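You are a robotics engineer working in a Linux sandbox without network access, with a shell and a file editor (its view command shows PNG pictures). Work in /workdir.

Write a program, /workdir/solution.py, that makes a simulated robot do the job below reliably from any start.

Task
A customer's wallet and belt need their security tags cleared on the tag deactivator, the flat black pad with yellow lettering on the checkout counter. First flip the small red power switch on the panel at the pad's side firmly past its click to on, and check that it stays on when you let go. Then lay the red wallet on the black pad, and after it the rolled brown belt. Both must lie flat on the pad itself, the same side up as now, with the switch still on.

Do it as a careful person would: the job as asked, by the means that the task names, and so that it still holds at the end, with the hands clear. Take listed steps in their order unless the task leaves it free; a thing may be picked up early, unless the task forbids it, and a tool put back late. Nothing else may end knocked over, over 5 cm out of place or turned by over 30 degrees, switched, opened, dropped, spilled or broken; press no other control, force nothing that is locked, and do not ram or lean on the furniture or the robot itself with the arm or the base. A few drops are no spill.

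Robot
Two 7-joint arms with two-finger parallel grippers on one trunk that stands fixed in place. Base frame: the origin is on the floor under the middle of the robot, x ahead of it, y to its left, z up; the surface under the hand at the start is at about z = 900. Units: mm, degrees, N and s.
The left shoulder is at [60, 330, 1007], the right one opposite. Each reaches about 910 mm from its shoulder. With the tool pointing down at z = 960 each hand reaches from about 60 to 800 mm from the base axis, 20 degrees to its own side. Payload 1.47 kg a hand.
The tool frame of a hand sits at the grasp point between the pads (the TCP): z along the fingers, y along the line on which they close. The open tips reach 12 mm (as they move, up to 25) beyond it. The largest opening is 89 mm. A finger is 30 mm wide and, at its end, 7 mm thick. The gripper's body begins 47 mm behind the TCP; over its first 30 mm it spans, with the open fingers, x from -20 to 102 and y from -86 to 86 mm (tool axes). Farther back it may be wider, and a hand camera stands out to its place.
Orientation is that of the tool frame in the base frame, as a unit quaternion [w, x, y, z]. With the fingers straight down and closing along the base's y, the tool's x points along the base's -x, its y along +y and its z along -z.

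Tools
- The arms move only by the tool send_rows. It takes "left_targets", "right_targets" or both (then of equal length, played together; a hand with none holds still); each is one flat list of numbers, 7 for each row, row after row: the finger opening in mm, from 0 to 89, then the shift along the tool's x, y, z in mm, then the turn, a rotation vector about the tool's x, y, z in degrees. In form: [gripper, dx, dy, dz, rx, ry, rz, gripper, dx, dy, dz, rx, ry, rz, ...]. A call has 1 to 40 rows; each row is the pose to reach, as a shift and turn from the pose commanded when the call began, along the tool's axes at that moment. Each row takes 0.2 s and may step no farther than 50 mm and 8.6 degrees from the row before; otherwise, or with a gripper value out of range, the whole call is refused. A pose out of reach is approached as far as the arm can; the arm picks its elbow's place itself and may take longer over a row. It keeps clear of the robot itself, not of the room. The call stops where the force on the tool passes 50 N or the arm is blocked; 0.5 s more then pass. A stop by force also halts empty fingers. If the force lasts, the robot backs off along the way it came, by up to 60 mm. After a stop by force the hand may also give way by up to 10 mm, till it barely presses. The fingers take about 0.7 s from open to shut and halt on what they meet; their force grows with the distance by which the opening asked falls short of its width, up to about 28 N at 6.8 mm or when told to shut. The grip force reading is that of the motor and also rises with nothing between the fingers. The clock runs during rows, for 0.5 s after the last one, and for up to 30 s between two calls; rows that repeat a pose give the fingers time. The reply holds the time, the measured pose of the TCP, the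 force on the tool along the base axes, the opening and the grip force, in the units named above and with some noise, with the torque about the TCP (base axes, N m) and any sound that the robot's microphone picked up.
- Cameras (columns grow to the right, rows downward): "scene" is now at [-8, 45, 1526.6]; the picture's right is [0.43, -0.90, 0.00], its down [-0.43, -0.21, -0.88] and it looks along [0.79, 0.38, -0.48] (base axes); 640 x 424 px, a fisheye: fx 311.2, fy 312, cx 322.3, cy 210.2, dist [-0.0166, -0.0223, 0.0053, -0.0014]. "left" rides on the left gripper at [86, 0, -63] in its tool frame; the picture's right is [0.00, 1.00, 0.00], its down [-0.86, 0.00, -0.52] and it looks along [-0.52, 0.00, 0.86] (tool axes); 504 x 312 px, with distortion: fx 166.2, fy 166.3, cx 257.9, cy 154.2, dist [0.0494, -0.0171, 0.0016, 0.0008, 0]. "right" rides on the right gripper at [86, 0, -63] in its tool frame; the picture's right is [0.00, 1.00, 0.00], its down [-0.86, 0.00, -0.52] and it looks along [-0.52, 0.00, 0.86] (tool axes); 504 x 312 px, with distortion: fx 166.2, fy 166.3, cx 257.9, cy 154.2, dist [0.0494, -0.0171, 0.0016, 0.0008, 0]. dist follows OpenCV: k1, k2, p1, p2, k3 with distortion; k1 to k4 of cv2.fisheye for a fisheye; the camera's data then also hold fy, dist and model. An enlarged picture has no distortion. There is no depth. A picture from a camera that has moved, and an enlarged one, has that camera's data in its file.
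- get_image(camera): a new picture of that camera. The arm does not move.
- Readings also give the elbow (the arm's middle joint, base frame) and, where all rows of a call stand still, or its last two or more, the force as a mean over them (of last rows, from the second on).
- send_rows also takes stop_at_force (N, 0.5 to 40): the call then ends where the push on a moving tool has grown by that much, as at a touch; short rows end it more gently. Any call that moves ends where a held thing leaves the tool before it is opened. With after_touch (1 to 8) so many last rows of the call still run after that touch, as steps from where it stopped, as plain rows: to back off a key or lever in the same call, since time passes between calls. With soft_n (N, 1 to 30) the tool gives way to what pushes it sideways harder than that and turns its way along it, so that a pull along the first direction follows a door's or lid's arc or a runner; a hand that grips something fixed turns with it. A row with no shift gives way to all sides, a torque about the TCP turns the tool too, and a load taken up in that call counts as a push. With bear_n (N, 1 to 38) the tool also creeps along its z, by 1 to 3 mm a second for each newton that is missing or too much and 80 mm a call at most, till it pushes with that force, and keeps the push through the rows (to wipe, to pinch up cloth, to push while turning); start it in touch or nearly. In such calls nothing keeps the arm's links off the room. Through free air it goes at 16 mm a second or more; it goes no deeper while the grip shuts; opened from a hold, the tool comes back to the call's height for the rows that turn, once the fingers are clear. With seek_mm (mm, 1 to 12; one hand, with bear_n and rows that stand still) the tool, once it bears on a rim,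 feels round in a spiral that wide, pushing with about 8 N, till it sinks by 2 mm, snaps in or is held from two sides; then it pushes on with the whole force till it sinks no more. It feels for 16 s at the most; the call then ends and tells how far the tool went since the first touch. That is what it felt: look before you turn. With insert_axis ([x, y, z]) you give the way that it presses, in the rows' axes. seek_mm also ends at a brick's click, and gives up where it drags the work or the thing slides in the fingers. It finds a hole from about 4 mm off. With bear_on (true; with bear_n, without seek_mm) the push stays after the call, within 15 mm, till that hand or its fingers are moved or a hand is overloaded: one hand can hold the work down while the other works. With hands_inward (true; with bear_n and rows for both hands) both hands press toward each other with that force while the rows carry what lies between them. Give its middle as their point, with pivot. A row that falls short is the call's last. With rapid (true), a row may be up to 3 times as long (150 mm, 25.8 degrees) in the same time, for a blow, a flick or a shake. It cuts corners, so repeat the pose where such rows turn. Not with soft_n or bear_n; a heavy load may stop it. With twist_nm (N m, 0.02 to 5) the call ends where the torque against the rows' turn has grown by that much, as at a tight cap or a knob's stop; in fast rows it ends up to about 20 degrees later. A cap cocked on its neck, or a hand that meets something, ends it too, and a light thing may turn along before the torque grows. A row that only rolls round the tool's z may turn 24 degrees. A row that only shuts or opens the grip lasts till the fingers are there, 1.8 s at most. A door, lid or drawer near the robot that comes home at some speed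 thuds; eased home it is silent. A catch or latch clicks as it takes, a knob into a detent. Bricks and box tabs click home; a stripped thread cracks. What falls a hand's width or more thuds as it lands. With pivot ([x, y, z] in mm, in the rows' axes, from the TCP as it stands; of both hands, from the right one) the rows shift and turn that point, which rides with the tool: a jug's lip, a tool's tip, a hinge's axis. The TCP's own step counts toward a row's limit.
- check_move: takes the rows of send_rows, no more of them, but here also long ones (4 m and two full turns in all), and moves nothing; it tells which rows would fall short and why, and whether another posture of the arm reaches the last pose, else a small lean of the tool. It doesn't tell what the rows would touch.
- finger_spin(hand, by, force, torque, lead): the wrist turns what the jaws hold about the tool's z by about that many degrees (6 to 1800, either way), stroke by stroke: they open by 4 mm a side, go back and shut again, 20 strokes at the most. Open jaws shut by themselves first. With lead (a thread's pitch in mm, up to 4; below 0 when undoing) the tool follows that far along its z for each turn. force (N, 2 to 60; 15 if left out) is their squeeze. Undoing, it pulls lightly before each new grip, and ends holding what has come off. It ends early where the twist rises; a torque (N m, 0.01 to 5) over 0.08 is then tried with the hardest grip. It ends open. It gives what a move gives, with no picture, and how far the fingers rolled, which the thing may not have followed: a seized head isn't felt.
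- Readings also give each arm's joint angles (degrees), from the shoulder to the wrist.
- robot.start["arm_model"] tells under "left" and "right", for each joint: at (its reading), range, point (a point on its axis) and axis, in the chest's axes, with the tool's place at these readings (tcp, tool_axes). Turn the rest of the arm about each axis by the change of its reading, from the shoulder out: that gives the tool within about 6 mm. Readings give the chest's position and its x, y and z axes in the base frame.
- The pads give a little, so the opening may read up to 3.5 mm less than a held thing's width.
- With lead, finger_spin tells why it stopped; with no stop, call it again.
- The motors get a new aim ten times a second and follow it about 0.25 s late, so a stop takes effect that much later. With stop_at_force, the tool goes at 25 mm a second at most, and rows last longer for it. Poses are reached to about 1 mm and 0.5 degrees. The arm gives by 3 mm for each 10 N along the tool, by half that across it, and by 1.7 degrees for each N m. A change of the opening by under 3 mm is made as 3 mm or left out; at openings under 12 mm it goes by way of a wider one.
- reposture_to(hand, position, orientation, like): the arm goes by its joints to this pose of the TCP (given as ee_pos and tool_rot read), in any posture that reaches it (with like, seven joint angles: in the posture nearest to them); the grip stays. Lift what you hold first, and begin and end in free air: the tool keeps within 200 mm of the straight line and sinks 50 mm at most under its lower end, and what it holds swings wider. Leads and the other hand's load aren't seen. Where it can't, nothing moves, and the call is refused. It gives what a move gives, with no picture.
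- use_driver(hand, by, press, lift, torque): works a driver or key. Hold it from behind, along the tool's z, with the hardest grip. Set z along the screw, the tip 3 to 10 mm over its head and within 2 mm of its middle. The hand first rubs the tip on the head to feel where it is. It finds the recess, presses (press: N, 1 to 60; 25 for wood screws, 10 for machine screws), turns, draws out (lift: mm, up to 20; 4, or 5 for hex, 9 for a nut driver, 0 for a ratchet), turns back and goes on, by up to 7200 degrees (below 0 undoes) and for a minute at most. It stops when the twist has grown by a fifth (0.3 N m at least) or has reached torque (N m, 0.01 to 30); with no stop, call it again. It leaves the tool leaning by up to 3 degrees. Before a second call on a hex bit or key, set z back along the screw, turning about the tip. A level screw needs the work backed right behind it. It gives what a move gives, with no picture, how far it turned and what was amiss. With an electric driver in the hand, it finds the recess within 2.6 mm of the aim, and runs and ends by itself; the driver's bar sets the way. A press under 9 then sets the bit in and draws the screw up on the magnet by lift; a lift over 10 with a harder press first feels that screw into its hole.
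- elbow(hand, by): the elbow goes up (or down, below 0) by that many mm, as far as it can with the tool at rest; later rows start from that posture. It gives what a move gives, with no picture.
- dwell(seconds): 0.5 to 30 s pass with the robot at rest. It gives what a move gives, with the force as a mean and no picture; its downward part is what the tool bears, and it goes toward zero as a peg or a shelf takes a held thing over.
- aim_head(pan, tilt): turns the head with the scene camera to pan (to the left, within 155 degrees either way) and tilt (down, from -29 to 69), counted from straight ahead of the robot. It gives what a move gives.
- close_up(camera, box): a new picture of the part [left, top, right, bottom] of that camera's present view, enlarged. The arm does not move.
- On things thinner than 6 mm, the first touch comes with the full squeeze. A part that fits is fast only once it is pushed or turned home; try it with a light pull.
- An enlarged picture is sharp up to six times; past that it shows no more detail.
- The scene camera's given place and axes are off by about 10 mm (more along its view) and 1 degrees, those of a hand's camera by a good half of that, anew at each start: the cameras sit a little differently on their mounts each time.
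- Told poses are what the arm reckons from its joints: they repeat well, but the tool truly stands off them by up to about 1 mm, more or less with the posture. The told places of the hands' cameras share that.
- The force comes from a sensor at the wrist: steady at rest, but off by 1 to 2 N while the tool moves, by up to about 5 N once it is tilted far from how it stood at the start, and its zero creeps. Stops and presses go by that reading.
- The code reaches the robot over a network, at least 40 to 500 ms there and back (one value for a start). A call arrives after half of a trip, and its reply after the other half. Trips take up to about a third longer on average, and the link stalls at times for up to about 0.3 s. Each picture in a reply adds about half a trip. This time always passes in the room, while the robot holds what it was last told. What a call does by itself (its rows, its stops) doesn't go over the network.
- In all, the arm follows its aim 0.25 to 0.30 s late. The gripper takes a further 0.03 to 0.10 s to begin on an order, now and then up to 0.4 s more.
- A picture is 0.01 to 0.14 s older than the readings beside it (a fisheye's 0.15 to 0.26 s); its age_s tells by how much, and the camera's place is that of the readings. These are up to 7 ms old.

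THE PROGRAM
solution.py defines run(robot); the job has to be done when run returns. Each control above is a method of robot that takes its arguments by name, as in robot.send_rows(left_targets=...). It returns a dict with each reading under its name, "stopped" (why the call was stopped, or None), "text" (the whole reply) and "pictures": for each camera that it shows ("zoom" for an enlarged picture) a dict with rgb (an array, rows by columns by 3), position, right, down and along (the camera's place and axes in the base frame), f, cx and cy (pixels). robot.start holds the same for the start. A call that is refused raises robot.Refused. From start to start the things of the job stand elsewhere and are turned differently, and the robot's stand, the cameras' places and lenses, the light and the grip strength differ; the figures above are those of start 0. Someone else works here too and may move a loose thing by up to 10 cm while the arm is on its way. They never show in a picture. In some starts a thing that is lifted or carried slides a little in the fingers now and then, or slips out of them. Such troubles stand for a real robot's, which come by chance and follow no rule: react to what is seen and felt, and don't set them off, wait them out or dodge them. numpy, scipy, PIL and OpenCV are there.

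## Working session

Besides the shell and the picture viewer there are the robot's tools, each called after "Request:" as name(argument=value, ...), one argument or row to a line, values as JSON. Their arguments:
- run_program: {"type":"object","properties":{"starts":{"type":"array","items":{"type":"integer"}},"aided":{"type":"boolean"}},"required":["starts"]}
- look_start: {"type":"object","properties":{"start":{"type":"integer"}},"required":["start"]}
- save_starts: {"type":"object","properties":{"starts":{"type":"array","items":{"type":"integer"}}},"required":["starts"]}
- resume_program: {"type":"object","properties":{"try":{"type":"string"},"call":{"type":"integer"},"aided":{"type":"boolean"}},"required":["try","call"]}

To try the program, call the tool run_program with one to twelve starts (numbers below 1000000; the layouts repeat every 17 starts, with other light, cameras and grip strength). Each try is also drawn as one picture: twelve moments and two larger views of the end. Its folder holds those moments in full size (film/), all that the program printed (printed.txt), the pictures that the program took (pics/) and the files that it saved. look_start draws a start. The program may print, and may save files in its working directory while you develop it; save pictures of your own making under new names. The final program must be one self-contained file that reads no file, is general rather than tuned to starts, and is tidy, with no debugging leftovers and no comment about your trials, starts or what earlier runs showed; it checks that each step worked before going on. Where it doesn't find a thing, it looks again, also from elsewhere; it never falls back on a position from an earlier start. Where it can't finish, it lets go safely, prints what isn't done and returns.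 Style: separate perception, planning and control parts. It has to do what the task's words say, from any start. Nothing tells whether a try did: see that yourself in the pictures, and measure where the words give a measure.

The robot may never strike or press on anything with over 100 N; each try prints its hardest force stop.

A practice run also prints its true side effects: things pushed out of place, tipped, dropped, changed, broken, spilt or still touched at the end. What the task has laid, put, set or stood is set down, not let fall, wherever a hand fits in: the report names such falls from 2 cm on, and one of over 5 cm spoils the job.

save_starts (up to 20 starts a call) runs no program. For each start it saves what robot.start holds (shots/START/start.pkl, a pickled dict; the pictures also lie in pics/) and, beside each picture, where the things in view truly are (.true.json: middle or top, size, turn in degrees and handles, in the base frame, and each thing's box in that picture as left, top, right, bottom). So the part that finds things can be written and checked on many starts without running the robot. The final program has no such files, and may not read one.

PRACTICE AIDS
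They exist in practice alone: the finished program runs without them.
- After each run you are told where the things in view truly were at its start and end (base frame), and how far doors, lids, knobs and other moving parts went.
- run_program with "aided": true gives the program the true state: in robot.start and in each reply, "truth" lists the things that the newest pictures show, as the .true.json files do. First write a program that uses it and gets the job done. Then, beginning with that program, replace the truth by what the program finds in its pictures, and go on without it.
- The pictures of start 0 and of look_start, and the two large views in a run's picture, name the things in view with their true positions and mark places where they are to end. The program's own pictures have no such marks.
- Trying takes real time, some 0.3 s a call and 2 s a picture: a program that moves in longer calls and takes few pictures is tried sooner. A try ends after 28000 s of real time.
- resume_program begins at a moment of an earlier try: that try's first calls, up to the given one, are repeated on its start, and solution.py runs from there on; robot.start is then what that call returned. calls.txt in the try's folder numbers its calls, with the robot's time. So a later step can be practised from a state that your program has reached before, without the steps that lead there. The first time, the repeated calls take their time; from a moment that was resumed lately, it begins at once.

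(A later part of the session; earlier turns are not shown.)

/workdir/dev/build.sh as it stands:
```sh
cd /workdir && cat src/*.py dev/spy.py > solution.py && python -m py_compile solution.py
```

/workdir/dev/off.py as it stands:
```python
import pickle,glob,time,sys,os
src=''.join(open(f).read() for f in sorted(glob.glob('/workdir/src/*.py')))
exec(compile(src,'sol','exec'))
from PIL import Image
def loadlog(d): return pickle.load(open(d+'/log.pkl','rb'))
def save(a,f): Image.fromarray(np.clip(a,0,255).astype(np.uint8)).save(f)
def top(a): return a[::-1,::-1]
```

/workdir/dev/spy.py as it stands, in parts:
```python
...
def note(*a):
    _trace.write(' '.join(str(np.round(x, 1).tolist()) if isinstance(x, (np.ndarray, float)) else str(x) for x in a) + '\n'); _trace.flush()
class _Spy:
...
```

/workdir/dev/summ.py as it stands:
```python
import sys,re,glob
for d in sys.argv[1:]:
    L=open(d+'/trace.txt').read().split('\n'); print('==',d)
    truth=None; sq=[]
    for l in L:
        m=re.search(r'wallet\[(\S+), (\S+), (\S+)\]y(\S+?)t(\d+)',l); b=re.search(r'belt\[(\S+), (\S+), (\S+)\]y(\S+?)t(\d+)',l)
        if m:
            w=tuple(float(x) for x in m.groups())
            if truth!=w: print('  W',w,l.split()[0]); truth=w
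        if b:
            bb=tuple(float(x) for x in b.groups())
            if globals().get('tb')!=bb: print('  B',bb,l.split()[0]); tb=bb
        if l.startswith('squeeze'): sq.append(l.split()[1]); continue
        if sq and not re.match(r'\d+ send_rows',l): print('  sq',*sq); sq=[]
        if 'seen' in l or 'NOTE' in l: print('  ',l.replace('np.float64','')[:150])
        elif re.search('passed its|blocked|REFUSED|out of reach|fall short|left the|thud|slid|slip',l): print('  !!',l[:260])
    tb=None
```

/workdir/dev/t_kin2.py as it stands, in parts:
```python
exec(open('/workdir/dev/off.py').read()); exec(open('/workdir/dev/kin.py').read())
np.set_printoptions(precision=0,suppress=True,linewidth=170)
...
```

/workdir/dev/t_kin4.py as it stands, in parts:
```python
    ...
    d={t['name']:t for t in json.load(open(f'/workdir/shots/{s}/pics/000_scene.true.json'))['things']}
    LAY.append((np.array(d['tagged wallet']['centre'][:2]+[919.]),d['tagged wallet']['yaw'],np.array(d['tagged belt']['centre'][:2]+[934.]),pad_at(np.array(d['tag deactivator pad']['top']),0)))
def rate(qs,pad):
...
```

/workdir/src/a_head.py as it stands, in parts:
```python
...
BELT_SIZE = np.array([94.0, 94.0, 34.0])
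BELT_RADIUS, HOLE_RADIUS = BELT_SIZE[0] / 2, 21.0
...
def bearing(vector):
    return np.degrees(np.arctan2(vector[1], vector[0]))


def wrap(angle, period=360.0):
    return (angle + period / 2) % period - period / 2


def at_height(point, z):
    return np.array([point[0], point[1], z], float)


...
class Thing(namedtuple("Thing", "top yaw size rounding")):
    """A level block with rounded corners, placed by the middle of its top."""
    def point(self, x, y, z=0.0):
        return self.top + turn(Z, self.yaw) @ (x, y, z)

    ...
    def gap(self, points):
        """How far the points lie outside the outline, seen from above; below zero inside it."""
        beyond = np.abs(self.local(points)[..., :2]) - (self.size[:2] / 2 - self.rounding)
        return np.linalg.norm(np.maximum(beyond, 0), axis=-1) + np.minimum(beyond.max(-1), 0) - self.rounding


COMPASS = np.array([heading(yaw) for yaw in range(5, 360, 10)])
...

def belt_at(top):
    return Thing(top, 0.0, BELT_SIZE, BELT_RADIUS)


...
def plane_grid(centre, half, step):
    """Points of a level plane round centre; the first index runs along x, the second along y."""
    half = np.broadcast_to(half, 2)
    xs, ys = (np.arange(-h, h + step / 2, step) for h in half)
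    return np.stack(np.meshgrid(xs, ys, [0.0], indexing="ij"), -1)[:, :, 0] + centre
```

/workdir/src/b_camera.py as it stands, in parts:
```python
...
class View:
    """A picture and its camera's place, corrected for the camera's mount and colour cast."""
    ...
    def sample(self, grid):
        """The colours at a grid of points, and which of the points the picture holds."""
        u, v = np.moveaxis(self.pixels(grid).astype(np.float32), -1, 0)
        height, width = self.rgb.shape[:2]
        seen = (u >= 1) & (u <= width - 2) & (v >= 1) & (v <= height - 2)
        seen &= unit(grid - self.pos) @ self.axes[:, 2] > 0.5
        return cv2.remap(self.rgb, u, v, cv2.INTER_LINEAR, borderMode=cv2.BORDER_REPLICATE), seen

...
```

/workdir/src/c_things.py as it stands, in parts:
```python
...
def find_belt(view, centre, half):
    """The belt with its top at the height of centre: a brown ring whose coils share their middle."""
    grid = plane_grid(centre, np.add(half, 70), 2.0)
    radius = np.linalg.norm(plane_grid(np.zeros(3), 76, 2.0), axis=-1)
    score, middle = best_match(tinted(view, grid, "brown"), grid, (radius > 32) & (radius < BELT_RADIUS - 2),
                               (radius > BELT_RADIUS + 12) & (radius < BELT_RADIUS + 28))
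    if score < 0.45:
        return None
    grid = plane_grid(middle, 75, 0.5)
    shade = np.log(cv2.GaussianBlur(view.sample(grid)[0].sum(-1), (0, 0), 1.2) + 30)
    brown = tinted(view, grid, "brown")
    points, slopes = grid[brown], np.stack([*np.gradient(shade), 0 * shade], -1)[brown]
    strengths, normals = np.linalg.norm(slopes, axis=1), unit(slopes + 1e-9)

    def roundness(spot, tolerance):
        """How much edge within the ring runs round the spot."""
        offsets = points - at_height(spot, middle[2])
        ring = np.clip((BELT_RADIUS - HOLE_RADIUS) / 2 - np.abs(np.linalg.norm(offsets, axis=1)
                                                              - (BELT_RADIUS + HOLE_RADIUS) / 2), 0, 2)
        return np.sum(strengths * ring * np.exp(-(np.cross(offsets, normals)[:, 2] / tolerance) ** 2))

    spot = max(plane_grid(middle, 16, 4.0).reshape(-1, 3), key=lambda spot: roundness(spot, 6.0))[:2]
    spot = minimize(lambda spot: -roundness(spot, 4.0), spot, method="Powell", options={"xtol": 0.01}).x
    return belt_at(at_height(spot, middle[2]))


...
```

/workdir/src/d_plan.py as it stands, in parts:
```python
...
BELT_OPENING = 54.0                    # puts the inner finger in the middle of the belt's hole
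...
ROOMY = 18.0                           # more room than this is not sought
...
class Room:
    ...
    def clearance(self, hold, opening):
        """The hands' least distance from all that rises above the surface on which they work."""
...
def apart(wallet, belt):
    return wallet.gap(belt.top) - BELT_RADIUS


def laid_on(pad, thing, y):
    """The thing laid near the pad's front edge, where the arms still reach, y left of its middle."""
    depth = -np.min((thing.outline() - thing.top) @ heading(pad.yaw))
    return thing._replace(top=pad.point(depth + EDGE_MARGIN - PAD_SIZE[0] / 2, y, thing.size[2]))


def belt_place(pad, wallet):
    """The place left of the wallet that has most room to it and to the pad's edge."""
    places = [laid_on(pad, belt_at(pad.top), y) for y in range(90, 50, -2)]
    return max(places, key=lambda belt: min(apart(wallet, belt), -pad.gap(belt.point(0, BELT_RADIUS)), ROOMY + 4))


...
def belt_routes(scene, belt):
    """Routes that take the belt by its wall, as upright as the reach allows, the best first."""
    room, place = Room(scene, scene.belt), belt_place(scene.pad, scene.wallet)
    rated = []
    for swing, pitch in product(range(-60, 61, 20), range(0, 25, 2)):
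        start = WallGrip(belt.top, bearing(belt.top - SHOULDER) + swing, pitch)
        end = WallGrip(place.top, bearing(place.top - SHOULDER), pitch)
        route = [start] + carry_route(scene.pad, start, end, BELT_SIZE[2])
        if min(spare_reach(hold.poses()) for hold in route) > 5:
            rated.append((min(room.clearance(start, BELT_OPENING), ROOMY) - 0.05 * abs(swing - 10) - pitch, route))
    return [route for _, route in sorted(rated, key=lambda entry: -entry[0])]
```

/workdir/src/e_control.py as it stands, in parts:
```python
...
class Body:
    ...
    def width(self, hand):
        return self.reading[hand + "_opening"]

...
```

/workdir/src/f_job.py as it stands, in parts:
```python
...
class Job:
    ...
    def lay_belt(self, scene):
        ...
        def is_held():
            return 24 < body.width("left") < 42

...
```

```bash
cd /workdir && python dev/summ.py runs/023_start{53,55,56,59} | cut -c1-230
```

```text
== runs/023_start53
  W (356.0, 221.0, 909.0, 73.0, 0.0) 4
  B (354.0, 69.0, 917.0, -133.0, 0.0) 4
   NOTE route Pinch(top=array([353.42948596, 219.77831822, 919.        ]), yaw=(72.9658450051713), width=(90.0)) 88.6 105
   seen [354.6, 221.4, 919.0] 72.6
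  sq 10.2 10.4 8.5 8.1 8.0
  W (785.0, 49.0, 931.0, -10.0, 0.0) 53
   NOTE route WallGrip(top=array([352.98353417,  69.26806123, 934.        ]), yaw=(-41.66652830956912), pitch=10) 126.1 105
   seen [355.0, 69.3, 934.0] 0.0
  B (768.0, 163.0, 939.0, -102.0, 0.0) 72
== runs/023_start55
  W (393.0, 166.0, 909.0, -124.0, 0.0) 4
  B (586.0, -107.0, 917.0, -50.0, 0.0) 4
   NOTE route Pinch(top=array([389.59274807, 165.14444289, 919.        ]), yaw=(55.00000554968936), width=(90.0)) 158.5 105
   seen [393.0, 166.3, 919.0] 56.6
  sq 0.2
  W (335.0, 108.0, 909.0, -124.0, 0.0) 48
   NOTE route Pinch(top=array([331.30873119, 107.37258752, 919.        ]), yaw=(55.00000019140112), width=(90.0)) 152.1 105
   seen [334.6, 107.8, 919.0] 55.1
  sq 11.0 10.9 7.7 5.7 6.2
  W (734.0, -1.0, 931.0, 170.0, 0.0) 68
   NOTE route WallGrip(top=array([ 583.49990851, -105.52390237,  934.        ]), yaw=(0.2413560732230806), pitch=4) 132.6 105
   seen [586.3, -105.3, 934.0] 0.0
  B (717.0, 113.0, 939.0, -70.0, 0.0) 87
== runs/023_start56
  W (313.0, 148.0, 909.0, -100.0, 0.0) 4
  B (560.0, 56.0, 917.0, -9.0, 0.0) 4
   NOTE route Pinch(top=array([310.55292585, 147.85421657, 919.        ]), yaw=(-10.129458304714191), width=(114.0)) 100.9 78
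   seen [311.8, 145.5, 919.0] 80.4
  W (339.0, 75.0, 909.0, -100.0, 0.0) 46
   NOTE route Pinch(top=array([335.82606114,  74.91575726, 919.        ]), yaw=(-9.85667350682447), width=(114.0)) 153.7 88
   seen [337.4, 71.7, 919.0] 80.1
  sq 12.4 12.3 7.9 7.1 6.8
  W (726.0, -17.0, 931.0, -99.0, 0.0) 66
   NOTE route WallGrip(top=array([556.91494825,  57.18157871, 934.        ]), yaw=(-8.767859427650532), pitch=4) 159.8 105
   seen [561.1, 56.9, 934.0] 0.0
  B (718.0, 111.0, 939.0, -18.0, 0.0) 85
== runs/023_start59
  W (410.0, 224.0, 909.0, 15.0, 0.0) 4
  B (453.0, 33.0, 917.0, -153.0, 0.0) 4
   NOTE route Pinch(top=array([407.17685889, 224.1060371 , 919.        ]), yaw=(15.000000206931208), width=(90.0)) 90.1 96
   seen [410.1, 223.5, 919.0] 15.1
  sq 11.5 11.4 8.8 6.8 6.9
  W (735.0, 98.0, 931.0, -10.0, 0.0) 52
  B (381.0, 67.0, 917.0, -152.0, 0.0) 52
   NOTE route WallGrip(top=array([379.0242748,  67.3183876, 934.       ]), yaw=(-39.467722826307714), pitch=0) 171.2 105
   seen [382.8, 66.7, 934.0] 0.0
  B (380.0, 60.0, 917.0, -149.0, 0.0) 67
   NOTE route WallGrip(top=array([378.46034855,  61.08153143, 934.        ]), yaw=(-20.17885546271586), pitch=0) 171.1 105
   seen [382.7, 61.1, 934.0] 0.0
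  B (380.0, 59.0, 917.0, -149.0, 0.0) 80
   NOTE route WallGrip(top=array([378.16072214,  60.07747406, 934.        ]), yaw=(-60.31074670219697), pitch=0) 171.3 105
   seen [381.5, 59.4, 934.0] 0.0
  B (719.0, 214.0, 939.0, -98.0, 0.0) 99
```

```bash
cd /workdir && awk '$1>=54 && $1<=92 && /send_rows/' runs/023_start59/trace.txt | cut -c1-170; grep -E "send_rows" runs/023_start53/trace.txt | tail -14 | head -8 | cut -c1-170
```

```text
56 send_rows t 90.0 l[397.4, 90.3, 986.8] F[0.2, -0.3, 0.3] o54.0/0.0 E[246, 484, 1181]  
58 send_rows t 91.5 l[401.0, 90.4, 966.4] F[0.1, -0.3, -0.2] o54.0/0.0 E[248, 485, 1178]  
59 send_rows t 92.8 l[400.9, 90.4, 966.7] F[0.4, -0.4, 0.1] o54.0/0.1 E[248, 485, 1178]  
60 send_rows t 95.4 l[402.2, 90.8, 936.2] F[0.0, -0.5, 0.7] o54.0/0.1 E[252, 490, 1169]  
61 send_rows t 97.2 l[402.3, 90.0, 936.5] F[0.1, -0.2, 0.3] o46.8/27.6 E[252, 489, 1170]  
62 send_rows t 99.0 l[402.3, 90.0, 936.5] F[0.1, -0.4, 0.1] o54.4/0.0 E[252, 489, 1170]  
63 send_rows t 100.5 l[402.5, 90.4, 962.0] F[0.2, -0.5, 0.1] o54.4/0.1 E[249, 487, 1174]  
64 send_rows t 101.9 l[401.6, 90.8, 1051.8] F[0.4, -0.3, -0.4] o54.4/0.1 E[239, 470, 1199]  
65 send_rows t 104.2 l[339.4, 350.9, 1199.1] F[-0.5, -0.6, 0.2] o54.4/0.0 E[102, 561, 1190] r[339.1, -349.9, 1200.3] F[0.0, -0.1, -0.3] o0.0/18.8 E[-47, -325, 1285]  
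71 send_rows t 110.0 l[389.1, 90.7, 987.5] F[0.0, -0.2, 0.2] o54.4/0.1 E[197, 471, 1231]  
73 send_rows t 111.5 l[393.0, 90.3, 965.9] F[0.5, -0.5, 0.1] o54.4/0.1 E[198, 469, 1231]  
74 send_rows t 112.7 l[392.9, 90.3, 966.2] F[0.4, -0.6, 0.3] o54.4/0.0 E[198, 470, 1231]  
75 send_rows t 114.7 l[393.7, 90.2, 954.6] F[0.0, -0.5, 0.5] o54.4/0.1 E[201, 470, 1229]  stopped in row 7 (left hand): the force on the tool changed by as much as was as
76 send_rows t 116.1 l[393.1, 90.5, 979.7] F[0.7, -0.3, 0.5] o54.4/0.1 E[195, 467, 1234]  
77 send_rows t 117.3 l[391.9, 89.8, 1069.3] F[0.3, -0.2, 0.0] o54.4/0.0 E[188, 456, 1245]  
78 send_rows t 119.6 l[339.1, 349.3, 1201.1] F[0.0, -0.7, 0.4] o54.4/0.1 E[87, 554, 1201] r[339.2, -350.1, 1200.2] F[-0.1, -0.4, -0.2] o0.0/19.2 E[-47, -325, 1285]  
84 send_rows t 125.5 l[407.1, 76.1, 986.1] F[0.2, -0.7, 0.4] o54.4/0.1 E[234, 464, 1208]  
86 send_rows t 127.0 l[410.2, 75.6, 965.5] F[0.1, -0.3, 0.7] o54.4/0.0 E[237, 464, 1205]  
87 send_rows t 128.2 l[410.3, 75.9, 965.7] F[0.0, -0.5, 0.3] o54.4/0.0 E[237, 464, 1205]  
88 send_rows t 130.9 l[408.6, 74.9, 936.6] F[0.3, -0.3, 0.2] o54.4/0.1 E[241, 466, 1200]  
89 send_rows t 132.9 l[408.4, 74.9, 937.1] F[0.4, -0.1, 0.7] o36.4/27.9 E[241, 466, 1200]  
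90 send_rows t 134.7 l[409.3, 75.1, 981.3] F[0.6, -0.4, -1.6] o36.4/27.4 E[234, 462, 1209]  
91 send_rows t 138.0 l[596.6, 243.3, 982.9] F[0.2, -0.3, -1.8] o36.4/27.5 E[235, 469, 1204]  
92 send_rows t 140.4 l[723.2, 245.0, 982.1] F[0.4, -0.1, -1.7] o36.4/28.3 E[326, 360, 1137]  
51 send_rows t 101.6 l[340.0, 349.7, 1200.5] F[0.2, 0.1, 0.3] o0.0/22.4 E[26, 518, 1235] r[341.4, -349.4, 1200.1] F[-0.3, 0.0, 0.1] o0.0/22.7 E[-39, -401, 1279]  
57 send_rows t 109.4 l[369.6, 94.9, 985.4] F[0.2, 0.2, 0.6] o53.9/0.1 E[255, 525, 1119]  
59 send_rows t 111.5 l[372.3, 95.7, 964.6] F[0.1, 0.1, 0.4] o53.9/0.0 E[254, 529, 1114]  
60 send_rows t 113.0 l[372.2, 95.7, 964.8] F[0.0, -0.1, 0.4] o53.9/0.1 E[254, 529, 1114]  
61 send_rows t 115.9 l[373.6, 94.1, 936.2] F[0.0, 0.2, 0.6] o53.9/0.0 E[256, 533, 1102]  
62 send_rows t 118.2 l[373.7, 93.7, 937.0] F[0.0, -0.2, 0.7] o37.5/28.2 E[256, 532, 1103]  
63 send_rows t 120.3 l[374.1, 94.0, 981.5] F[-0.1, 0.0, -1.2] o37.5/27.4 E[254, 526, 1119]  
64 send_rows t 124.2 l[643.9, 192.9, 982.3] F[-0.2, 0.0, -1.1] o37.2/27.1 E[291, 477, 1123]  
```

```bash
cd /workdir && cat > dev/beltview.py <<'E'
exec(open('/workdir/dev/off.py').read())
ims=[]
for d in sys.argv[1:]:
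    L=loadlog(d)
    for l in L[10:]:
        if l['camera']=='left':
            b=[t for t in l['truth'] if t['name']=='tagged belt']
            if not b: continue
            c=np.array(b[0]['centre']); v=View('left',l['pic'])
            if np.linalg.norm(v.pos[:2]-c[:2])>130: continue
            im=np.ascontiguousarray(top(v.sample(plane_grid(c+(0,0,17),80,0.5))[0])*1.5).clip(0,255).astype(np.uint8)
            cv2.putText(im,f"{d[-3:]} n{l['n']} y{b[0]['yaw']}",(5,15),0,0.5,(0,255,0)); ims.append(im)
while len(ims)%4: ims.append(0*ims[0])
save(np.concatenate([np.concatenate(ims[i:i+4],1) for i in range(0,len(ims),4)]),'/tmp/m.png')
E
python dev/beltview.py runs/023_start*
```

```text
(no output)
```

View /tmp/m.png

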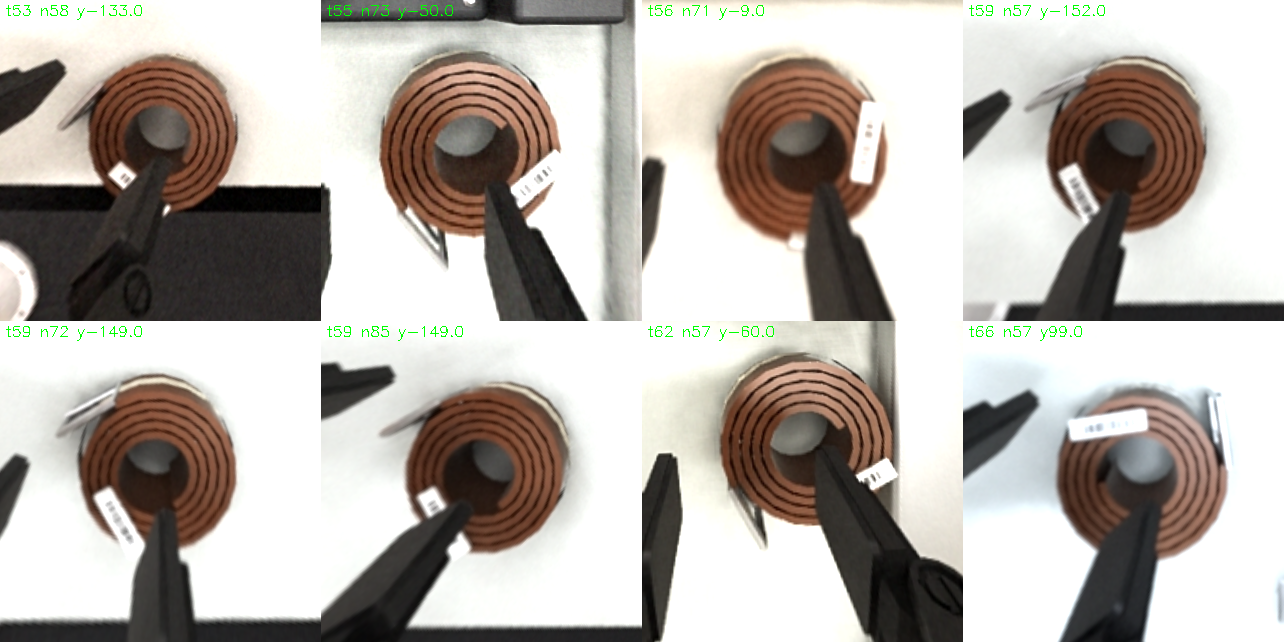

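```bash
cd /workdir && cat > /tmp/t.py <<'E'
exec(open('/workdir/dev/off.py').read())
out=[]
for d in sorted(glob.glob('runs/0[12]*/')):
    if not os.path.exists(d+'log.pkl'): continue
    try: L=loadlog(d)
    except Exception: continue
    if not isinstance(L,list): continue
    Z_=[l for l in L if isinstance(l,dict) and l.get('zoom') and l['camera']=='scene' and l.get('truth')]
    for l in Z_[:1]+Z_[-1:]:
        b=[t for t in l['truth'] if t['name']=='tagged belt']
        if not b: continue
        v=View('scene',l['pic']); c=np.array(b[0]['centre'])+(0,0,17.)
        B=find_belt(v,c,40.)
        if B is None: out.append(None); continue
        ring=B.top+np.linspace(29,39,6)[:,None,None]*COMPASS
        w=v.sample(ring)[0].min(-1).mean(0)
        out.append(round(wrap(bearing(w**2@COMPASS)-b[0]['yaw'])))
print(out)
E
python /tmp/t.py
```

```text
[-75, -75, -69, -69, -72, -72, -77, -77, -78, -78, -73, -73, -74, -74, -76, -76, -78, -78, -69, -69, -85, -85, -73, -73, -74, -74, -77, -77, -68, -68, -79, -80, -76, -79, -77, -78, -77, -76, -69, -79, -69, -70, -74, -72, -77, -72, -76, -73, -69, -73, -75, -68, -74, -67, -81, -80]
```

```bash
cd /workdir && python - <<'E'
s=open('src/a_head.py').read()
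s=s.replace('''def belt_at(top):
    return Thing(top, 0.0, BELT_SIZE, BELT_RADIUS)''','''def belt_at(top, buckle=0.0):
    return Thing(top, buckle, BELT_SIZE, BELT_RADIUS)''')
open('src/a_head.py','w').write(s)
s=open('src/c_things.py').read()
s=s.replace('''    return belt_at(at_height(spot, middle[2]))
''','''    top = at_height(spot, middle[2])
    whiteness = view.sample(top + np.linspace(29, 39, 6)[:, None, None] * COMPASS)[0].min(-1).mean(0)
    return belt_at(top, bearing(whiteness ** 2 @ COMPASS) - 90.0)    # the buckle is a quarter turn from the white tag
''')
open('src/c_things.py','w').write(s)
s=open('src/d_plan.py').read()
s=s.replace('''    """The place left of the wallet that has most room to it and to the pad's edge."""
    places = [laid_on(pad, belt_at(pad.top), y) for y in range(90, 50, -2)]
    return max(places, key=lambda belt: min(apart(wallet, belt), -pad.gap(belt.point(0, BELT_RADIUS)), ROOMY + 4))
''','''    """The place left of the wallet that has most room to it, also for the buckle, and to the pad's edge."""
    places = [laid_on(pad, belt_at(pad.top), y) for y in range(90, 50, -1)]
    return max(places, key=lambda belt: min(apart(wallet, belt) - 9, -pad.gap(belt.point(0, BELT_RADIUS)), ROOMY))
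''')
s=s.replace('''            rated.append((min(room.clearance(start, BELT_OPENING), ROOMY) - 0.05 * abs(swing - 10) - pitch, route))
''','''            at_buckle = abs(wrap(start.yaw + 90 - belt.yaw)) < 50
            merit = min(room.clearance(start, BELT_OPENING), ROOMY) - 20 * at_buckle
            rated.append((merit - 0.05 * abs(swing - 10) - pitch, route))
''')
s=s.replace('"""Routes that take the belt by its wall, as upright as the reach allows, the best first."""','"""Routes that take the belt by its wall, off the buckle and as upright as the reach allows, the best first."""')
open('src/d_plan.py','w').write(s)
s=open('src/f_job.py').read()
s=s.replace('return 24 < body.width("left") < 42','return 24 < body.width("left") < 50')
open('src/f_job.py','w').write(s)
s=open('dev/spy.py').read()
s=s.replace("if isinstance(x, (np.ndarray, float)) else str(x)","if isinstance(x, (np.ndarray, float)) else str([np.round(v).tolist() for v in x]) if isinstance(x, tuple) and hasattr(x, '_fields') else str(x)")
open('dev/spy.py','w').write(s)
E
sh dev/build.sh
```

```text
(no output)
```

Request:
run_program(
  starts=[51,52,54,57,58,60,61,63,64,65,67],
  aided=true,
)

```text
start 51: the program ran to its end; ended at 134 s after 136 calls; force stops 0; side effects: none; picture: runs/024_start51/film.png
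truly, at the start (base frame, mm): tag deactivator power switch middle [704.0, -95.0, 964.0], turned to -25.0 degrees (shut -25.0, open 25.0); tagged wallet middle [494.0, 107.0, 909.0], turned 52.0 degrees; tag deactivator pad top [760.0, 80.0, 922.0], turned -90.0 degrees; tagged belt middle [461.0, -39.0, 917.0], turned 164.0 degrees; priced polish tin middle [550.0, 245.0, 912.0], turned -90.0 degrees
truly, at the end (base frame, mm): tag deactivator power switch middle [716.0, -95.0, 964.0], turned to 25.0 degrees (shut -25.0, open 25.0); tagged wallet middle [735.0, 45.0, 931.0], turned -9.0 degrees; tag deactivator pad top [760.0, 80.0, 922.0], turned -90.0 degrees; tagged belt middle [461.0, -39.0, 917.0], turned 164.0 degrees; cash register clear key middle [517.0, -610.0, 1057.0], slid to -0.0 (shut 0.0, open 5.0); priced polish tin middle [550.0, 245.0, 912.0], turned -90.0 degrees; cash register drawer middle [424.0, -700.0, 931.0], slid to 0.0 (shut 0.0, open 260.0)
truly, parts that move: tag deactivator power switch turns from -25 (shut) to 25 (open) degrees: -25 at the start, -25 to 25 on the way, 25 at the end; cash register clear key slides from 0 (shut) to 5 (open) mm: -0 at the start, -0 to -0 on the way, -0 at the end; cash register drawer slides from 0 (shut) to 260 (open) mm: 0 at the start, 0 to 0 on the way, 0 at the end
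Setback: it has been moved
Setback: no way to take it is in reach
Setback: no way to take it is in reach
Setback: no way to take it is in reach
Setback: no way to take it is in reach
Setback: no way to take it is in reach
Setback: no way to take it is in reach
Setback: no way to take it is in reach
Setback: no way to take it is in reach
Setback: no way to take it is in reach
Not done: lay the wallet on the pad; lay the belt on the pad

start 52: the program ran to its end; ended at 153 s after 83 calls; force stops 0; side effects: none; picture: runs/024_start52/film.png
truly, at the start (base frame, mm): tag deactivator power switch middle [704.0, -95.0, 964.0], turned to -25.0 degrees (shut -25.0, open 25.0); tagged wallet middle [419.0, 215.0, 909.0], turned -1.0 degrees; tag deactivator pad top [760.0, 80.0, 922.0], turned -90.0 degrees; tagged belt middle [406.0, -25.0, 917.0], turned 123.0 degrees; cash register clear key middle [517.0, -610.0, 1057.0], slid to -0.0 (shut 0.0, open 5.0); priced polish tin middle [550.0, 161.0, 912.0], turned -90.0 degrees; cash register drawer middle [424.0, -700.0, 931.0], slid to 0.0 (shut 0.0, open 260.0); cash register cash key middle [517.0, -790.0, 1057.0], slid to -0.0 (shut 0.0, open 5.0)
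truly, at the end (base frame, mm): tag deactivator power switch middle [716.0, -95.0, 964.0], turned to 25.0 degrees (shut -25.0, open 25.0); tagged wallet middle [735.0, 47.0, 931.0], turned -9.0 degrees; tag deactivator pad top [760.0, 80.0, 922.0], turned -90.0 degrees; tagged belt middle [717.0, 165.0, 939.0], turned 156.0 degrees; cash register clear key middle [517.0, -610.0, 1057.0], slid to -0.0 (shut 0.0, open 5.0); priced polish tin middle [550.0, 161.0, 912.0], turned -90.0 degrees; cash register drawer middle [424.0, -700.0, 931.0], slid to 0.0 (shut 0.0, open 260.0)
truly, parts that move: tag deactivator power switch turns from -25 (shut) to 25 (open) degrees: -25 at the start, -25 to 25 on the way, 25 at the end; cash register clear key slides from 0 (shut) to 5 (open) mm: -0 at the start, -0 to -0 on the way, -0 at the end; cash register drawer slides from 0 (shut) to 260 (open) mm: 0 at the start, 0 to 0 on the way, 0 at the end; cash register cash key slides from 0 (shut) to 5 (open) mm: -0 at the start, -0 to -0 on the way, -0 at the end
Setback: it has been moved
Done: the switch is on, wallet and belt lie on the pad.

start 54: the program ran to its end; ended at 140 s after 82 calls; force stops 0; side effects: none; picture: runs/024_start54/film.png
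truly, at the start (base frame, mm): tagged wallet middle [521.0, 3.0, 909.0], turned 115.0 degrees; tag deactivator pad top [760.0, 80.0, 922.0], turned -90.0 degrees; tagged belt middle [338.0, -71.0, 917.0], turned -21.0 degrees
truly, at the end (base frame, mm): tag deactivator power switch middle [716.0, -95.0, 964.0], turned to 25.0 degrees (shut -25.0, open 25.0); tagged wallet middle [725.0, 36.0, 931.0], turned 80.0 degrees; tag deactivator pad top [760.0, 80.0, 922.0], turned -90.0 degrees; tagged belt middle [719.0, 167.0, 939.0], turned 16.0 degrees; cash register clear key middle [517.0, -610.0, 1057.0], slid to -0.0 (shut 0.0, open 5.0); priced polish tin middle [550.0, 150.0, 912.0], turned -90.0 degrees; cash register drawer middle [424.0, -700.0, 931.0], slid to 0.0 (shut 0.0, open 260.0)
truly, parts that move: cash register clear key slides from 0 (shut) to 5 (open) mm: -0 at the start, -0 to -0 on the way, -0 at the end; cash register drawer slides from 0 (shut) to 260 (open) mm: 0 at the start, 0 to 0 on the way, 0 at the end; tag deactivator power switch turns from -25 (shut) to 25 (open) degrees: -25 at the start, -25 to 25 on the way, 25 at the end
Setback: it has been moved
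Done: the switch is on, wallet and belt lie on the pad.

start 57: the program ran to its end; ended at 113 s after 73 calls; force stops 0; side effects: none; picture: runs/024_start57/film.png
truly, at the start (base frame, mm): tagged wallet middle [535.0, -23.0, 909.0], turned 90.0 degrees; tag deactivator pad top [760.0, 30.0, 922.0], turned -90.0 degrees; tagged belt middle [374.0, -33.0, 917.0], turned 4.0 degrees; priced polish tin middle [550.0, 119.0, 912.0], turned -90.0 degrees
truly, at the end (base frame, mm): tag deactivator power switch middle [716.0, -145.0, 964.0], turned to 25.0 degrees (shut -25.0, open 25.0); tagged wallet middle [726.0, -15.0, 931.0], turned 80.0 degrees; tag deactivator pad top [760.0, 30.0, 922.0], turned -90.0 degrees; tagged belt middle [716.0, 117.0, 939.0], turned 35.0 degrees; cash register clear key middle [517.0, -660.0, 1057.0], slid to -0.0 (shut 0.0, open 5.0); priced polish tin middle [550.0, 119.0, 912.0], turned -90.0 degrees
truly, parts that move: cash register clear key slides from 0 (shut) to 5 (open) mm: -0 at the start, -0 to -0 on the way, -0 at the end; tag deactivator power switch turns from -25 (shut) to 25 (open) degrees: -25 at the start, -25 to 25 on the way, 25 at the end
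Done: the switch is on, wallet and belt lie on the pad.

start 58: the program ran to its end; ended at 124 s after 74 calls; force stops 0; side effects: none; picture: runs/024_start58/film.png
truly, at the start (base frame, mm): tagged wallet middle [465.0, -70.0, 909.0], turned 133.0 degrees; tag deactivator pad top [760.0, 30.0, 922.0], turned -90.0 degrees; tagged belt middle [313.0, -63.0, 917.0], turned -7.0 degrees; priced polish tin middle [513.0, 170.0, 912.0], turned -90.0 degrees
truly, at the end (base frame, mm): tag deactivator power switch middle [716.0, -145.0, 964.0], turned to 25.0 degrees (shut -25.0, open 25.0); tagged wallet middle [734.0, -4.0, 931.0], turned 171.0 degrees; tag deactivator pad top [760.0, 30.0, 922.0], turned -90.0 degrees; tagged belt middle [717.0, 117.0, 939.0], turned 33.0 degrees; priced polish tin middle [513.0, 170.0, 912.0], turned -90.0 degrees; cash register clear key middle [517.0, -660.0, 1057.0], slid to -0.0 (shut 0.0, open 5.0)
truly, parts that move: cash register clear key slides from 0 (shut) to 5 (open) mm: -0 at the start, -0 to -0 on the way, -0 at the end; tag deactivator power switch turns from -25 (shut) to 25 (open) degrees: -25 at the start, -25 to 25 on the way, 25 at the end
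Done: the switch is on, wallet and belt lie on the pad.

start 60: the program ran to its end; ended at 112 s after 72 calls; force stops 0; side effects: none; picture: runs/024_start60/film.png
truly, at the start (base frame, mm): tagged wallet middle [548.0, -57.0, 909.0], turned -117.0 degrees; tag deactivator pad top [760.0, 30.0, 922.0], turned -90.0 degrees; tagged belt middle [352.0, -120.0, 917.0], turned 51.0 degrees; priced polish tin middle [550.0, 95.0, 912.0], turned -90.0 degrees
truly, at the end (base frame, mm): tag deactivator power switch middle [716.0, -145.0, 964.0], turned to 25.0 degrees (shut -25.0, open 25.0); tagged wallet middle [725.0, -14.0, 931.0], turned -100.0 degrees; tag deactivator pad top [760.0, 30.0, 922.0], turned -90.0 degrees; tagged belt middle [716.0, 118.0, 939.0], turned 89.0 degrees; cash register clear key middle [517.0, -660.0, 1057.0], slid to -0.0 (shut 0.0, open 5.0); priced polish tin middle [550.0, 95.0, 912.0], turned -90.0 degrees
truly, parts that move: cash register clear key slides from 0 (shut) to 5 (open) mm: -0 at the start, -0 to -0 on the way, -0 at the end; tag deactivator power switch turns from -25 (shut) to 25 (open) degrees: -25 at the start, -25 to 25 on the way, 25 at the end
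Done: the switch is on, wallet and belt lie on the pad.

start 61: the program ran to its end; ended at 442 s after 247 calls; force stops 0; side effects: none; picture: runs/024_start61/film.png
truly, at the start (base frame, mm): tagged wallet middle [388.0, -45.0, 909.0], turned -38.0 degrees; tag deactivator pad top [760.0, -20.0, 922.0], turned -90.0 degrees; tagged belt middle [564.0, -45.0, 917.0], turned 107.0 degrees; priced polish tin middle [490.0, 120.0, 912.0], turned -90.0 degrees
truly, at the end (base frame, mm): tag deactivator power switch middle [716.0, -195.0, 964.0], turned to 25.0 degrees (shut -25.0, open 25.0); tagged wallet middle [735.0, -55.0, 931.0], turned -9.0 degrees; tag deactivator pad top [760.0, -20.0, 922.0], turned -90.0 degrees; tagged belt middle [574.0, -4.0, 917.0], turned 148.0 degrees; priced polish tin middle [490.0, 120.0, 912.0], turned -90.0 degrees; cash register clear key middle [517.0, -710.0, 1057.0], slid to -0.0 (shut 0.0, open 5.0)
truly, parts that move: cash register clear key slides from 0 (shut) to 5 (open) mm: -0 at the start, -0 to -0 on the way, -0 at the end; tag deactivator power switch turns from -25 (shut) to 25 (open) degrees: -25 at the start, -25 to 25 on the way, 25 at the end
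Setback: it is not held
Setback: the hands did not get through with it
Setback: it is not held
Setback: the hands did not get through with it
Setback: the hands did not get through with it
Setback: the hands did not get through with it
Setback: the hands did not get through with it
Setback: the hands did not get through with it
Setback: the hands did not get through with it
Setback: stopped in row 7 (left hand): the force on the tool changed by as much as was asked; the commanded pose now lies on the row's line, as far along as the tool got
Not done: lay the belt on the pad

start 63: the program ran to its end; ended at 116 s after 73 calls; force stops 0; side effects: none; picture: runs/024_start63/film.png
truly, at the start (base frame, mm): tag deactivator power switch middle [704.0, -95.0, 964.0], turned to -25.0 degrees (shut -25.0, open 25.0); tagged wallet middle [409.0, 227.0, 909.0], turned -79.0 degrees; tag deactivator pad top [760.0, 80.0, 922.0], turned -90.0 degrees; tagged belt middle [580.0, 14.0, 917.0], turned -6.0 degrees; cash register clear key middle [517.0, -610.0, 1057.0], slid to -0.0 (shut 0.0, open 5.0); cash register cash key middle [517.0, -790.0, 1057.0], slid to -0.0 (shut 0.0, open 5.0); cash register drawer middle [424.0, -700.0, 931.0], slid to 0.0 (shut 0.0, open 260.0)
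truly, at the end (base frame, mm): tag deactivator power switch middle [716.0, -95.0, 964.0], turned to 25.0 degrees (shut -25.0, open 25.0); tagged wallet middle [724.0, 36.0, 931.0], turned -99.0 degrees; tag deactivator pad top [760.0, 80.0, 922.0], turned -90.0 degrees; tagged belt middle [718.0, 167.0, 939.0], turned -28.0 degrees; cash register clear key middle [517.0, -610.0, 1057.0], slid to -0.0 (shut 0.0, open 5.0); priced polish tin middle [587.0, 220.0, 912.0], turned -90.0 degrees; cash register drawer middle [424.0, -700.0, 931.0], slid to 0.0 (shut 0.0, open 260.0)
truly, parts that move: tag deactivator power switch turns from -25 (shut) to 25 (open) degrees: -25 at the start, -25 to 25 on the way, 25 at the end; cash register clear key slides from 0 (shut) to 5 (open) mm: -0 at the start, -0 to -0 on the way, -0 at the end; cash register cash key slides from 0 (shut) to 5 (open) mm: -0 at the start, -0 to -0 on the way, -0 at the end; cash register drawer slides from 0 (shut) to 260 (open) mm: 0 at the start, 0 to 0 on the way, 0 at the end
Done: the switch is on, wallet and belt lie on the pad.

start 64: the program ran to its end; ended at 489 s after 248 calls; force stops 0; side effects: none; picture: runs/024_start64/film.png
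truly, at the start (base frame, mm): tag deactivator power switch middle [704.0, -195.0, 964.0], turned to -25.0 degrees (shut -25.0, open 25.0); tagged wallet middle [503.0, -53.0, 909.0], turned -7.0 degrees; tag deactivator pad top [760.0, -20.0, 922.0], turned -90.0 degrees; tagged belt middle [366.0, 124.0, 917.0], turned -144.0 degrees; priced polish tin middle [502.0, 120.0, 912.0], turned -90.0 degrees
truly, at the end (base frame, mm): tag deactivator power switch middle [716.0, -195.0, 964.0], turned to 25.0 degrees (shut -25.0, open 25.0); tagged wallet middle [734.0, -53.0, 931.0], turned -9.0 degrees; tag deactivator pad top [760.0, -20.0, 922.0], turned -90.0 degrees; tagged belt middle [389.0, 101.0, 917.0], turned -127.0 degrees; priced polish tin middle [502.0, 120.0, 912.0], turned -90.0 degrees; cash register clear key middle [517.0, -710.0, 1057.0], slid to -0.0 (shut 0.0, open 5.0)
truly, parts that move: tag deactivator power switch turns from -25 (shut) to 25 (open) degrees: -25 at the start, -25 to 25 on the way, 25 at the end; cash register clear key slides from 0 (shut) to 5 (open) mm: -0 at the start, -0 to -0 on the way, -0 at the end
Setback: stopped in row 7 (left hand): the force on the tool changed by as much as was asked; the commanded pose now lies on the row's line, as far along as the tool got
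Setback: the hands did not get through with it
Setback: the hands did not get through with it
Setback: the hands did not get through with it
Setback: the hands did not get through with it
Setback: stopped in row 8 (left hand): the force on the tool changed by as much as was asked; the commanded pose now lies on the row's line, as far along as the tool got
Setback: the hands did not get through with it
Setback: the hands did not get through with it
Setback: the hands did not get through with it
Setback: the hands did not get through with it
Not done: lay the belt on the pad

start 65: the program ran to its end; ended at 129 s after 73 calls; force stops 0; side effects: none; picture: runs/024_start65/film.png
truly, at the start (base frame, mm): tagged wallet middle [427.0, 107.0, 909.0], turned -5.0 degrees; tag deactivator pad top [810.0, 30.0, 922.0], turned -90.0 degrees; tagged belt middle [380.0, -161.0, 917.0], turned -109.0 degrees; priced polish tin middle [600.0, 135.0, 912.0], turned -90.0 degrees
truly, at the end (base frame, mm): tag deactivator power switch middle [766.0, -145.0, 964.0], turned to 25.0 degrees (shut -25.0, open 25.0); tagged wallet middle [785.0, -2.0, 931.0], turned -10.0 degrees; tag deactivator pad top [810.0, 30.0, 922.0], turned -90.0 degrees; tagged belt middle [768.0, 114.0, 939.0], turned -72.0 degrees; cash register clear key middle [567.0, -660.0, 1057.0], slid to -0.0 (shut 0.0, open 5.0); priced polish tin middle [600.0, 135.0, 912.0], turned -90.0 degrees
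truly, parts that move: cash register clear key slides from 0 (shut) to 5 (open) mm: -0 at the start, -0 to -0 on the way, -0 at the end; tag deactivator power switch turns from -25 (shut) to 25 (open) degrees: -25 at the start, -25 to 25 on the way, 25 at the end
Done: the switch is on, wallet and belt lie on the pad.

start 67: the program ran to its end; ended at 149 s after 91 calls; force stops 0; side effects: none; picture: runs/024_start67/film.png
truly, at the start (base frame, mm): tag deactivator power switch middle [704.0, -145.0, 964.0], turned to -25.0 degrees (shut -25.0, open 25.0); tagged wallet middle [333.0, 122.0, 909.0], turned -141.0 degrees; tag deactivator pad top [760.0, 30.0, 922.0], turned -90.0 degrees; tagged belt middle [518.0, 17.0, 917.0], turned -1.0 degrees; priced polish tin middle [550.0, 210.0, 912.0], turned -90.0 degrees
truly, at the end (base frame, mm): tag deactivator power switch middle [716.0, -145.0, 964.0], turned to 25.0 degrees (shut -25.0, open 25.0); tagged wallet middle [733.0, -5.0, 931.0], turned 172.0 degrees; tag deactivator pad top [760.0, 30.0, 922.0], turned -90.0 degrees; tagged belt middle [718.0, 118.0, 939.0], turned 6.0 degrees; priced polish tin middle [550.0, 210.0, 912.0], turned -90.0 degrees; cash register clear key middle [517.0, -660.0, 1057.0], slid to -0.0 (shut 0.0, open 5.0)
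truly, parts that move: tag deactivator power switch turns from -25 (shut) to 25 (open) degrees: -25 at the start, -25 to 25 on the way, 25 at the end; cash register clear key slides from 0 (shut) to 5 (open) mm: -0 at the start, -0 to -0 on the way, -0 at the end
Setback: it is not held
Done: the switch is on, wallet and belt lie on the pad.
```

```bash
cd /workdir && python dev/summ.py runs/024_start51 | cut -c1-200 | head -16; python dev/summ.py runs/024_start61 | cut -c1-260 | head -24; python dev/summ.py runs/024_start64 | cut -c1-260 | head -18
```

```text
== runs/024_start51
  W (494.0, 107.0, 909.0, 52.0, 0.0) 4
  B (461.0, -39.0, 917.0, 164.0, 0.0) 4
   NOTE route [[489.0, 106.0, 919.0], 51.0, 90.0] 163.2 105
  W (456.0, 185.0, 909.0, 51.0, 0.0) 37
   seen [458.4, 183.0, 919.0] 50.7
   NOTE route [[457.0, 185.0, 919.0], 51.0, 90.0] 162.5 105
   seen [456.8, 184.1, 919.0] 50.4
  sq 8.1 7.9 8.6 7.4 7.2
  W (735.0, 45.0, 931.0, -9.0, 0.0) 63
   NOTE route [[613.0, 366.0, 919.0], 87.0, 90.0] 154.6 105
  !! 66 check_move right hand would fall short: row 1, 2, 3, 4 (row 1: the arm is stretched; short by 240.0 mm and 28.0 degrees; 
   NOTE route [[613.0, 366.0, 919.0], -3.0, 114.0] 130.2 88
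  !! 68 check_move right hand would fall short: row 1, 2, 3 (row 1: the arm is stretched; short by 4.0 mm and 0.0 degrees; anothe
   NOTE route [[612.0, 365.0, 919.0], 87.0, 90.0] 154.2 105
  !! 74 check_move right hand would fall short: row 1, 2, 3, 4 (row 1: the arm is stretched; short by 243.0 mm and 28.0 degrees; 
== runs/024_start61
  W (388.0, -45.0, 909.0, -38.0, 0.0) 4
  B (564.0, -45.0, 917.0, 107.0, 0.0) 4
   NOTE route [[385.0, -45.0, 919.0], -38.0, 90.0] 155.3 96
   seen [386.3, -46.3, 919.0] -38.1
  sq 12.3 11.7 8.6 7.1 7.4
  W (735.0, -55.0, 931.0, -9.0, 0.0) 53
   NOTE route [[560.0, -47.0, 934.0], -17.0, 6] 155.3 105
   seen [565.9, -46.7, 934.0] -66.9
  !! 63 send_rows t 104.9 l[573.0, -17.1, 970.8] F[0.1, -0.3, 0.3] o0.0/17.2 E[294, 331, 1191]  stopped in row 5 (left hand): the held thing left the tool; the commanded pose is now the 
  B (563.0, -44.0, 917.0, 102.0, 0.0) 69
   NOTE route [[559.0, -45.0, 934.0], 3.0, 6] 155.3 105
   seen [564.3, -45.5, 934.0] -71.4
  !! 81 send_rows t 134.5 l[719.8, 92.6, 981.3] F[0.5, -0.8, -1.4] o34.4/20.9 E[337, 300, 1112] {'left hand out of reach, approached as far as the arm can': 'row 9 (row 9: joint 1 at its end (1 is at the shoulder); short by 6.0 mm and 0.0 degrees)'} 
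  B (561.0, -45.0, 917.0, 99.0, 0.0) 90
   NOTE route [[558.0, -46.0, 934.0], -77.0, 6] 152.1 105
   seen [561.9, -46.4, 934.0] -66.1
  !! 101 send_rows t 173.1 l[599.5, 61.0, 982.1] F[0.2, 0.2, 0.0] o0.0/17.5 E[324, 401, 1124]  stopped in row 6 (left hand): the held thing left the tool; the commanded pose is now the 
  B (575.0, 3.0, 917.0, 127.0, 0.0) 107
   NOTE route [[572.0, 1.0, 934.0], 7.0, 6] 155.3 105
   seen [577.2, 2.2, 934.0] -57.8
  !! 119 send_rows t 203.8 l[718.7, 92.3, 981.2] F[0.0, 0.0, -1.4] o34.4/20.8 E[337, 301, 1113] {'left hand out of reach, approached as far as the arm can': 'row 9 (row 9: joint 1 at its end (1 is at the shoulder); short by 7.0 mm and 0.0 degrees)'} 
  B (575.0, 4.0, 917.0, 133.0, 0.0) 128
   NOTE route [[572.0, 2.0, 934.0], -13.0, 6] 155.3 105
== runs/024_start64
  W (503.0, -53.0, 909.0, -7.0, 0.0) 4
  B (366.0, 124.0, 917.0, -144.0, 0.0) 4
   NOTE route [[499.0, -54.0, 919.0], -6.0, 90.0] 155.0 105
   seen [504.2, -52.4, 919.0] -5.7
  sq 9.4 9.2 7.3 6.1 6.0
  W (734.0, -53.0, 931.0, -9.0, 0.0) 53
   NOTE route [[364.0, 122.0, 934.0], 26.0, 6] 155.0 105
   seen [367.1, 125.7, 934.0] 47.8
   NOTE route [[364.0, 122.0, 934.0], -94.0, 6] 155.0 96
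   seen [367.3, 121.4, 934.0] 49.2
  !! 78 send_rows t 129.1 l[720.1, 93.7, 981.7] F[-0.2, -0.4, -1.8] o34.3/25.0 E[336, 302, 1114] {'left hand out of reach, approached as far as the arm can': 'row 9 (row 9: joint 1 at its end (1 is at the shoulder); short by 7.0 mm and 0.0 degrees)'} 
  B (369.0, 121.0, 917.0, -144.0, 0.0) 87
   NOTE route [[368.0, 119.0, 934.0], -34.0, 6] 155.0 105
   seen [371.0, 121.5, 934.0] 48.9
  !! 99 send_rows t 174.6 l[720.6, 94.1, 981.9] F[-0.3, -0.6, -1.4] o44.1/25.0 E[337, 299, 1112] {'left hand out of reach, approached as far as the arm can': 'row 9 (row 9: joint 1 at its end (1 is at the shoulder); short by 7.0 mm and 0.0 degrees)'} 
  B (370.0, 118.0, 917.0, -138.0, 0.0) 108
   NOTE route [[369.0, 116.0, 934.0], -15.0, 6] 155.0 105
```

```bash
cd /workdir && cat > /tmp/t.py <<'E'
exec(open('/workdir/dev/off.py').read())
ims=[]
for d in ('runs/024_start51','runs/024_start65','runs/024_start64'):
    L=loadlog(d); l=[l for l in L if l['zoom']][-1]; i=L.index(l); P=[t for t in l['truth'] if 'pad' in t['name']][0]['top']
    v=View('scene',L[i-1]['pic']); c=np.array([P[0]-200,P[1]-100,900.])
    im=np.ascontiguousarray(top(v.sample(plane_grid(c,450,2.0))[0])).clip(0,255).astype(np.uint8)
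    for x in (-500,0): cv2.line(im,(0,int(225-(x+200)/2)),(450,int(225-(x+200)/2)),(0,255,0))
    for y in (200,0): cv2.line(im,(int(225-(y+100)/2),0),(int(225-(y+100)/2),450),(0,255,0))
    ims.append(im)
save(np.concatenate(ims,1),'/tmp/m.png')
E
python /tmp/t.py
```

```text
(no output)
```

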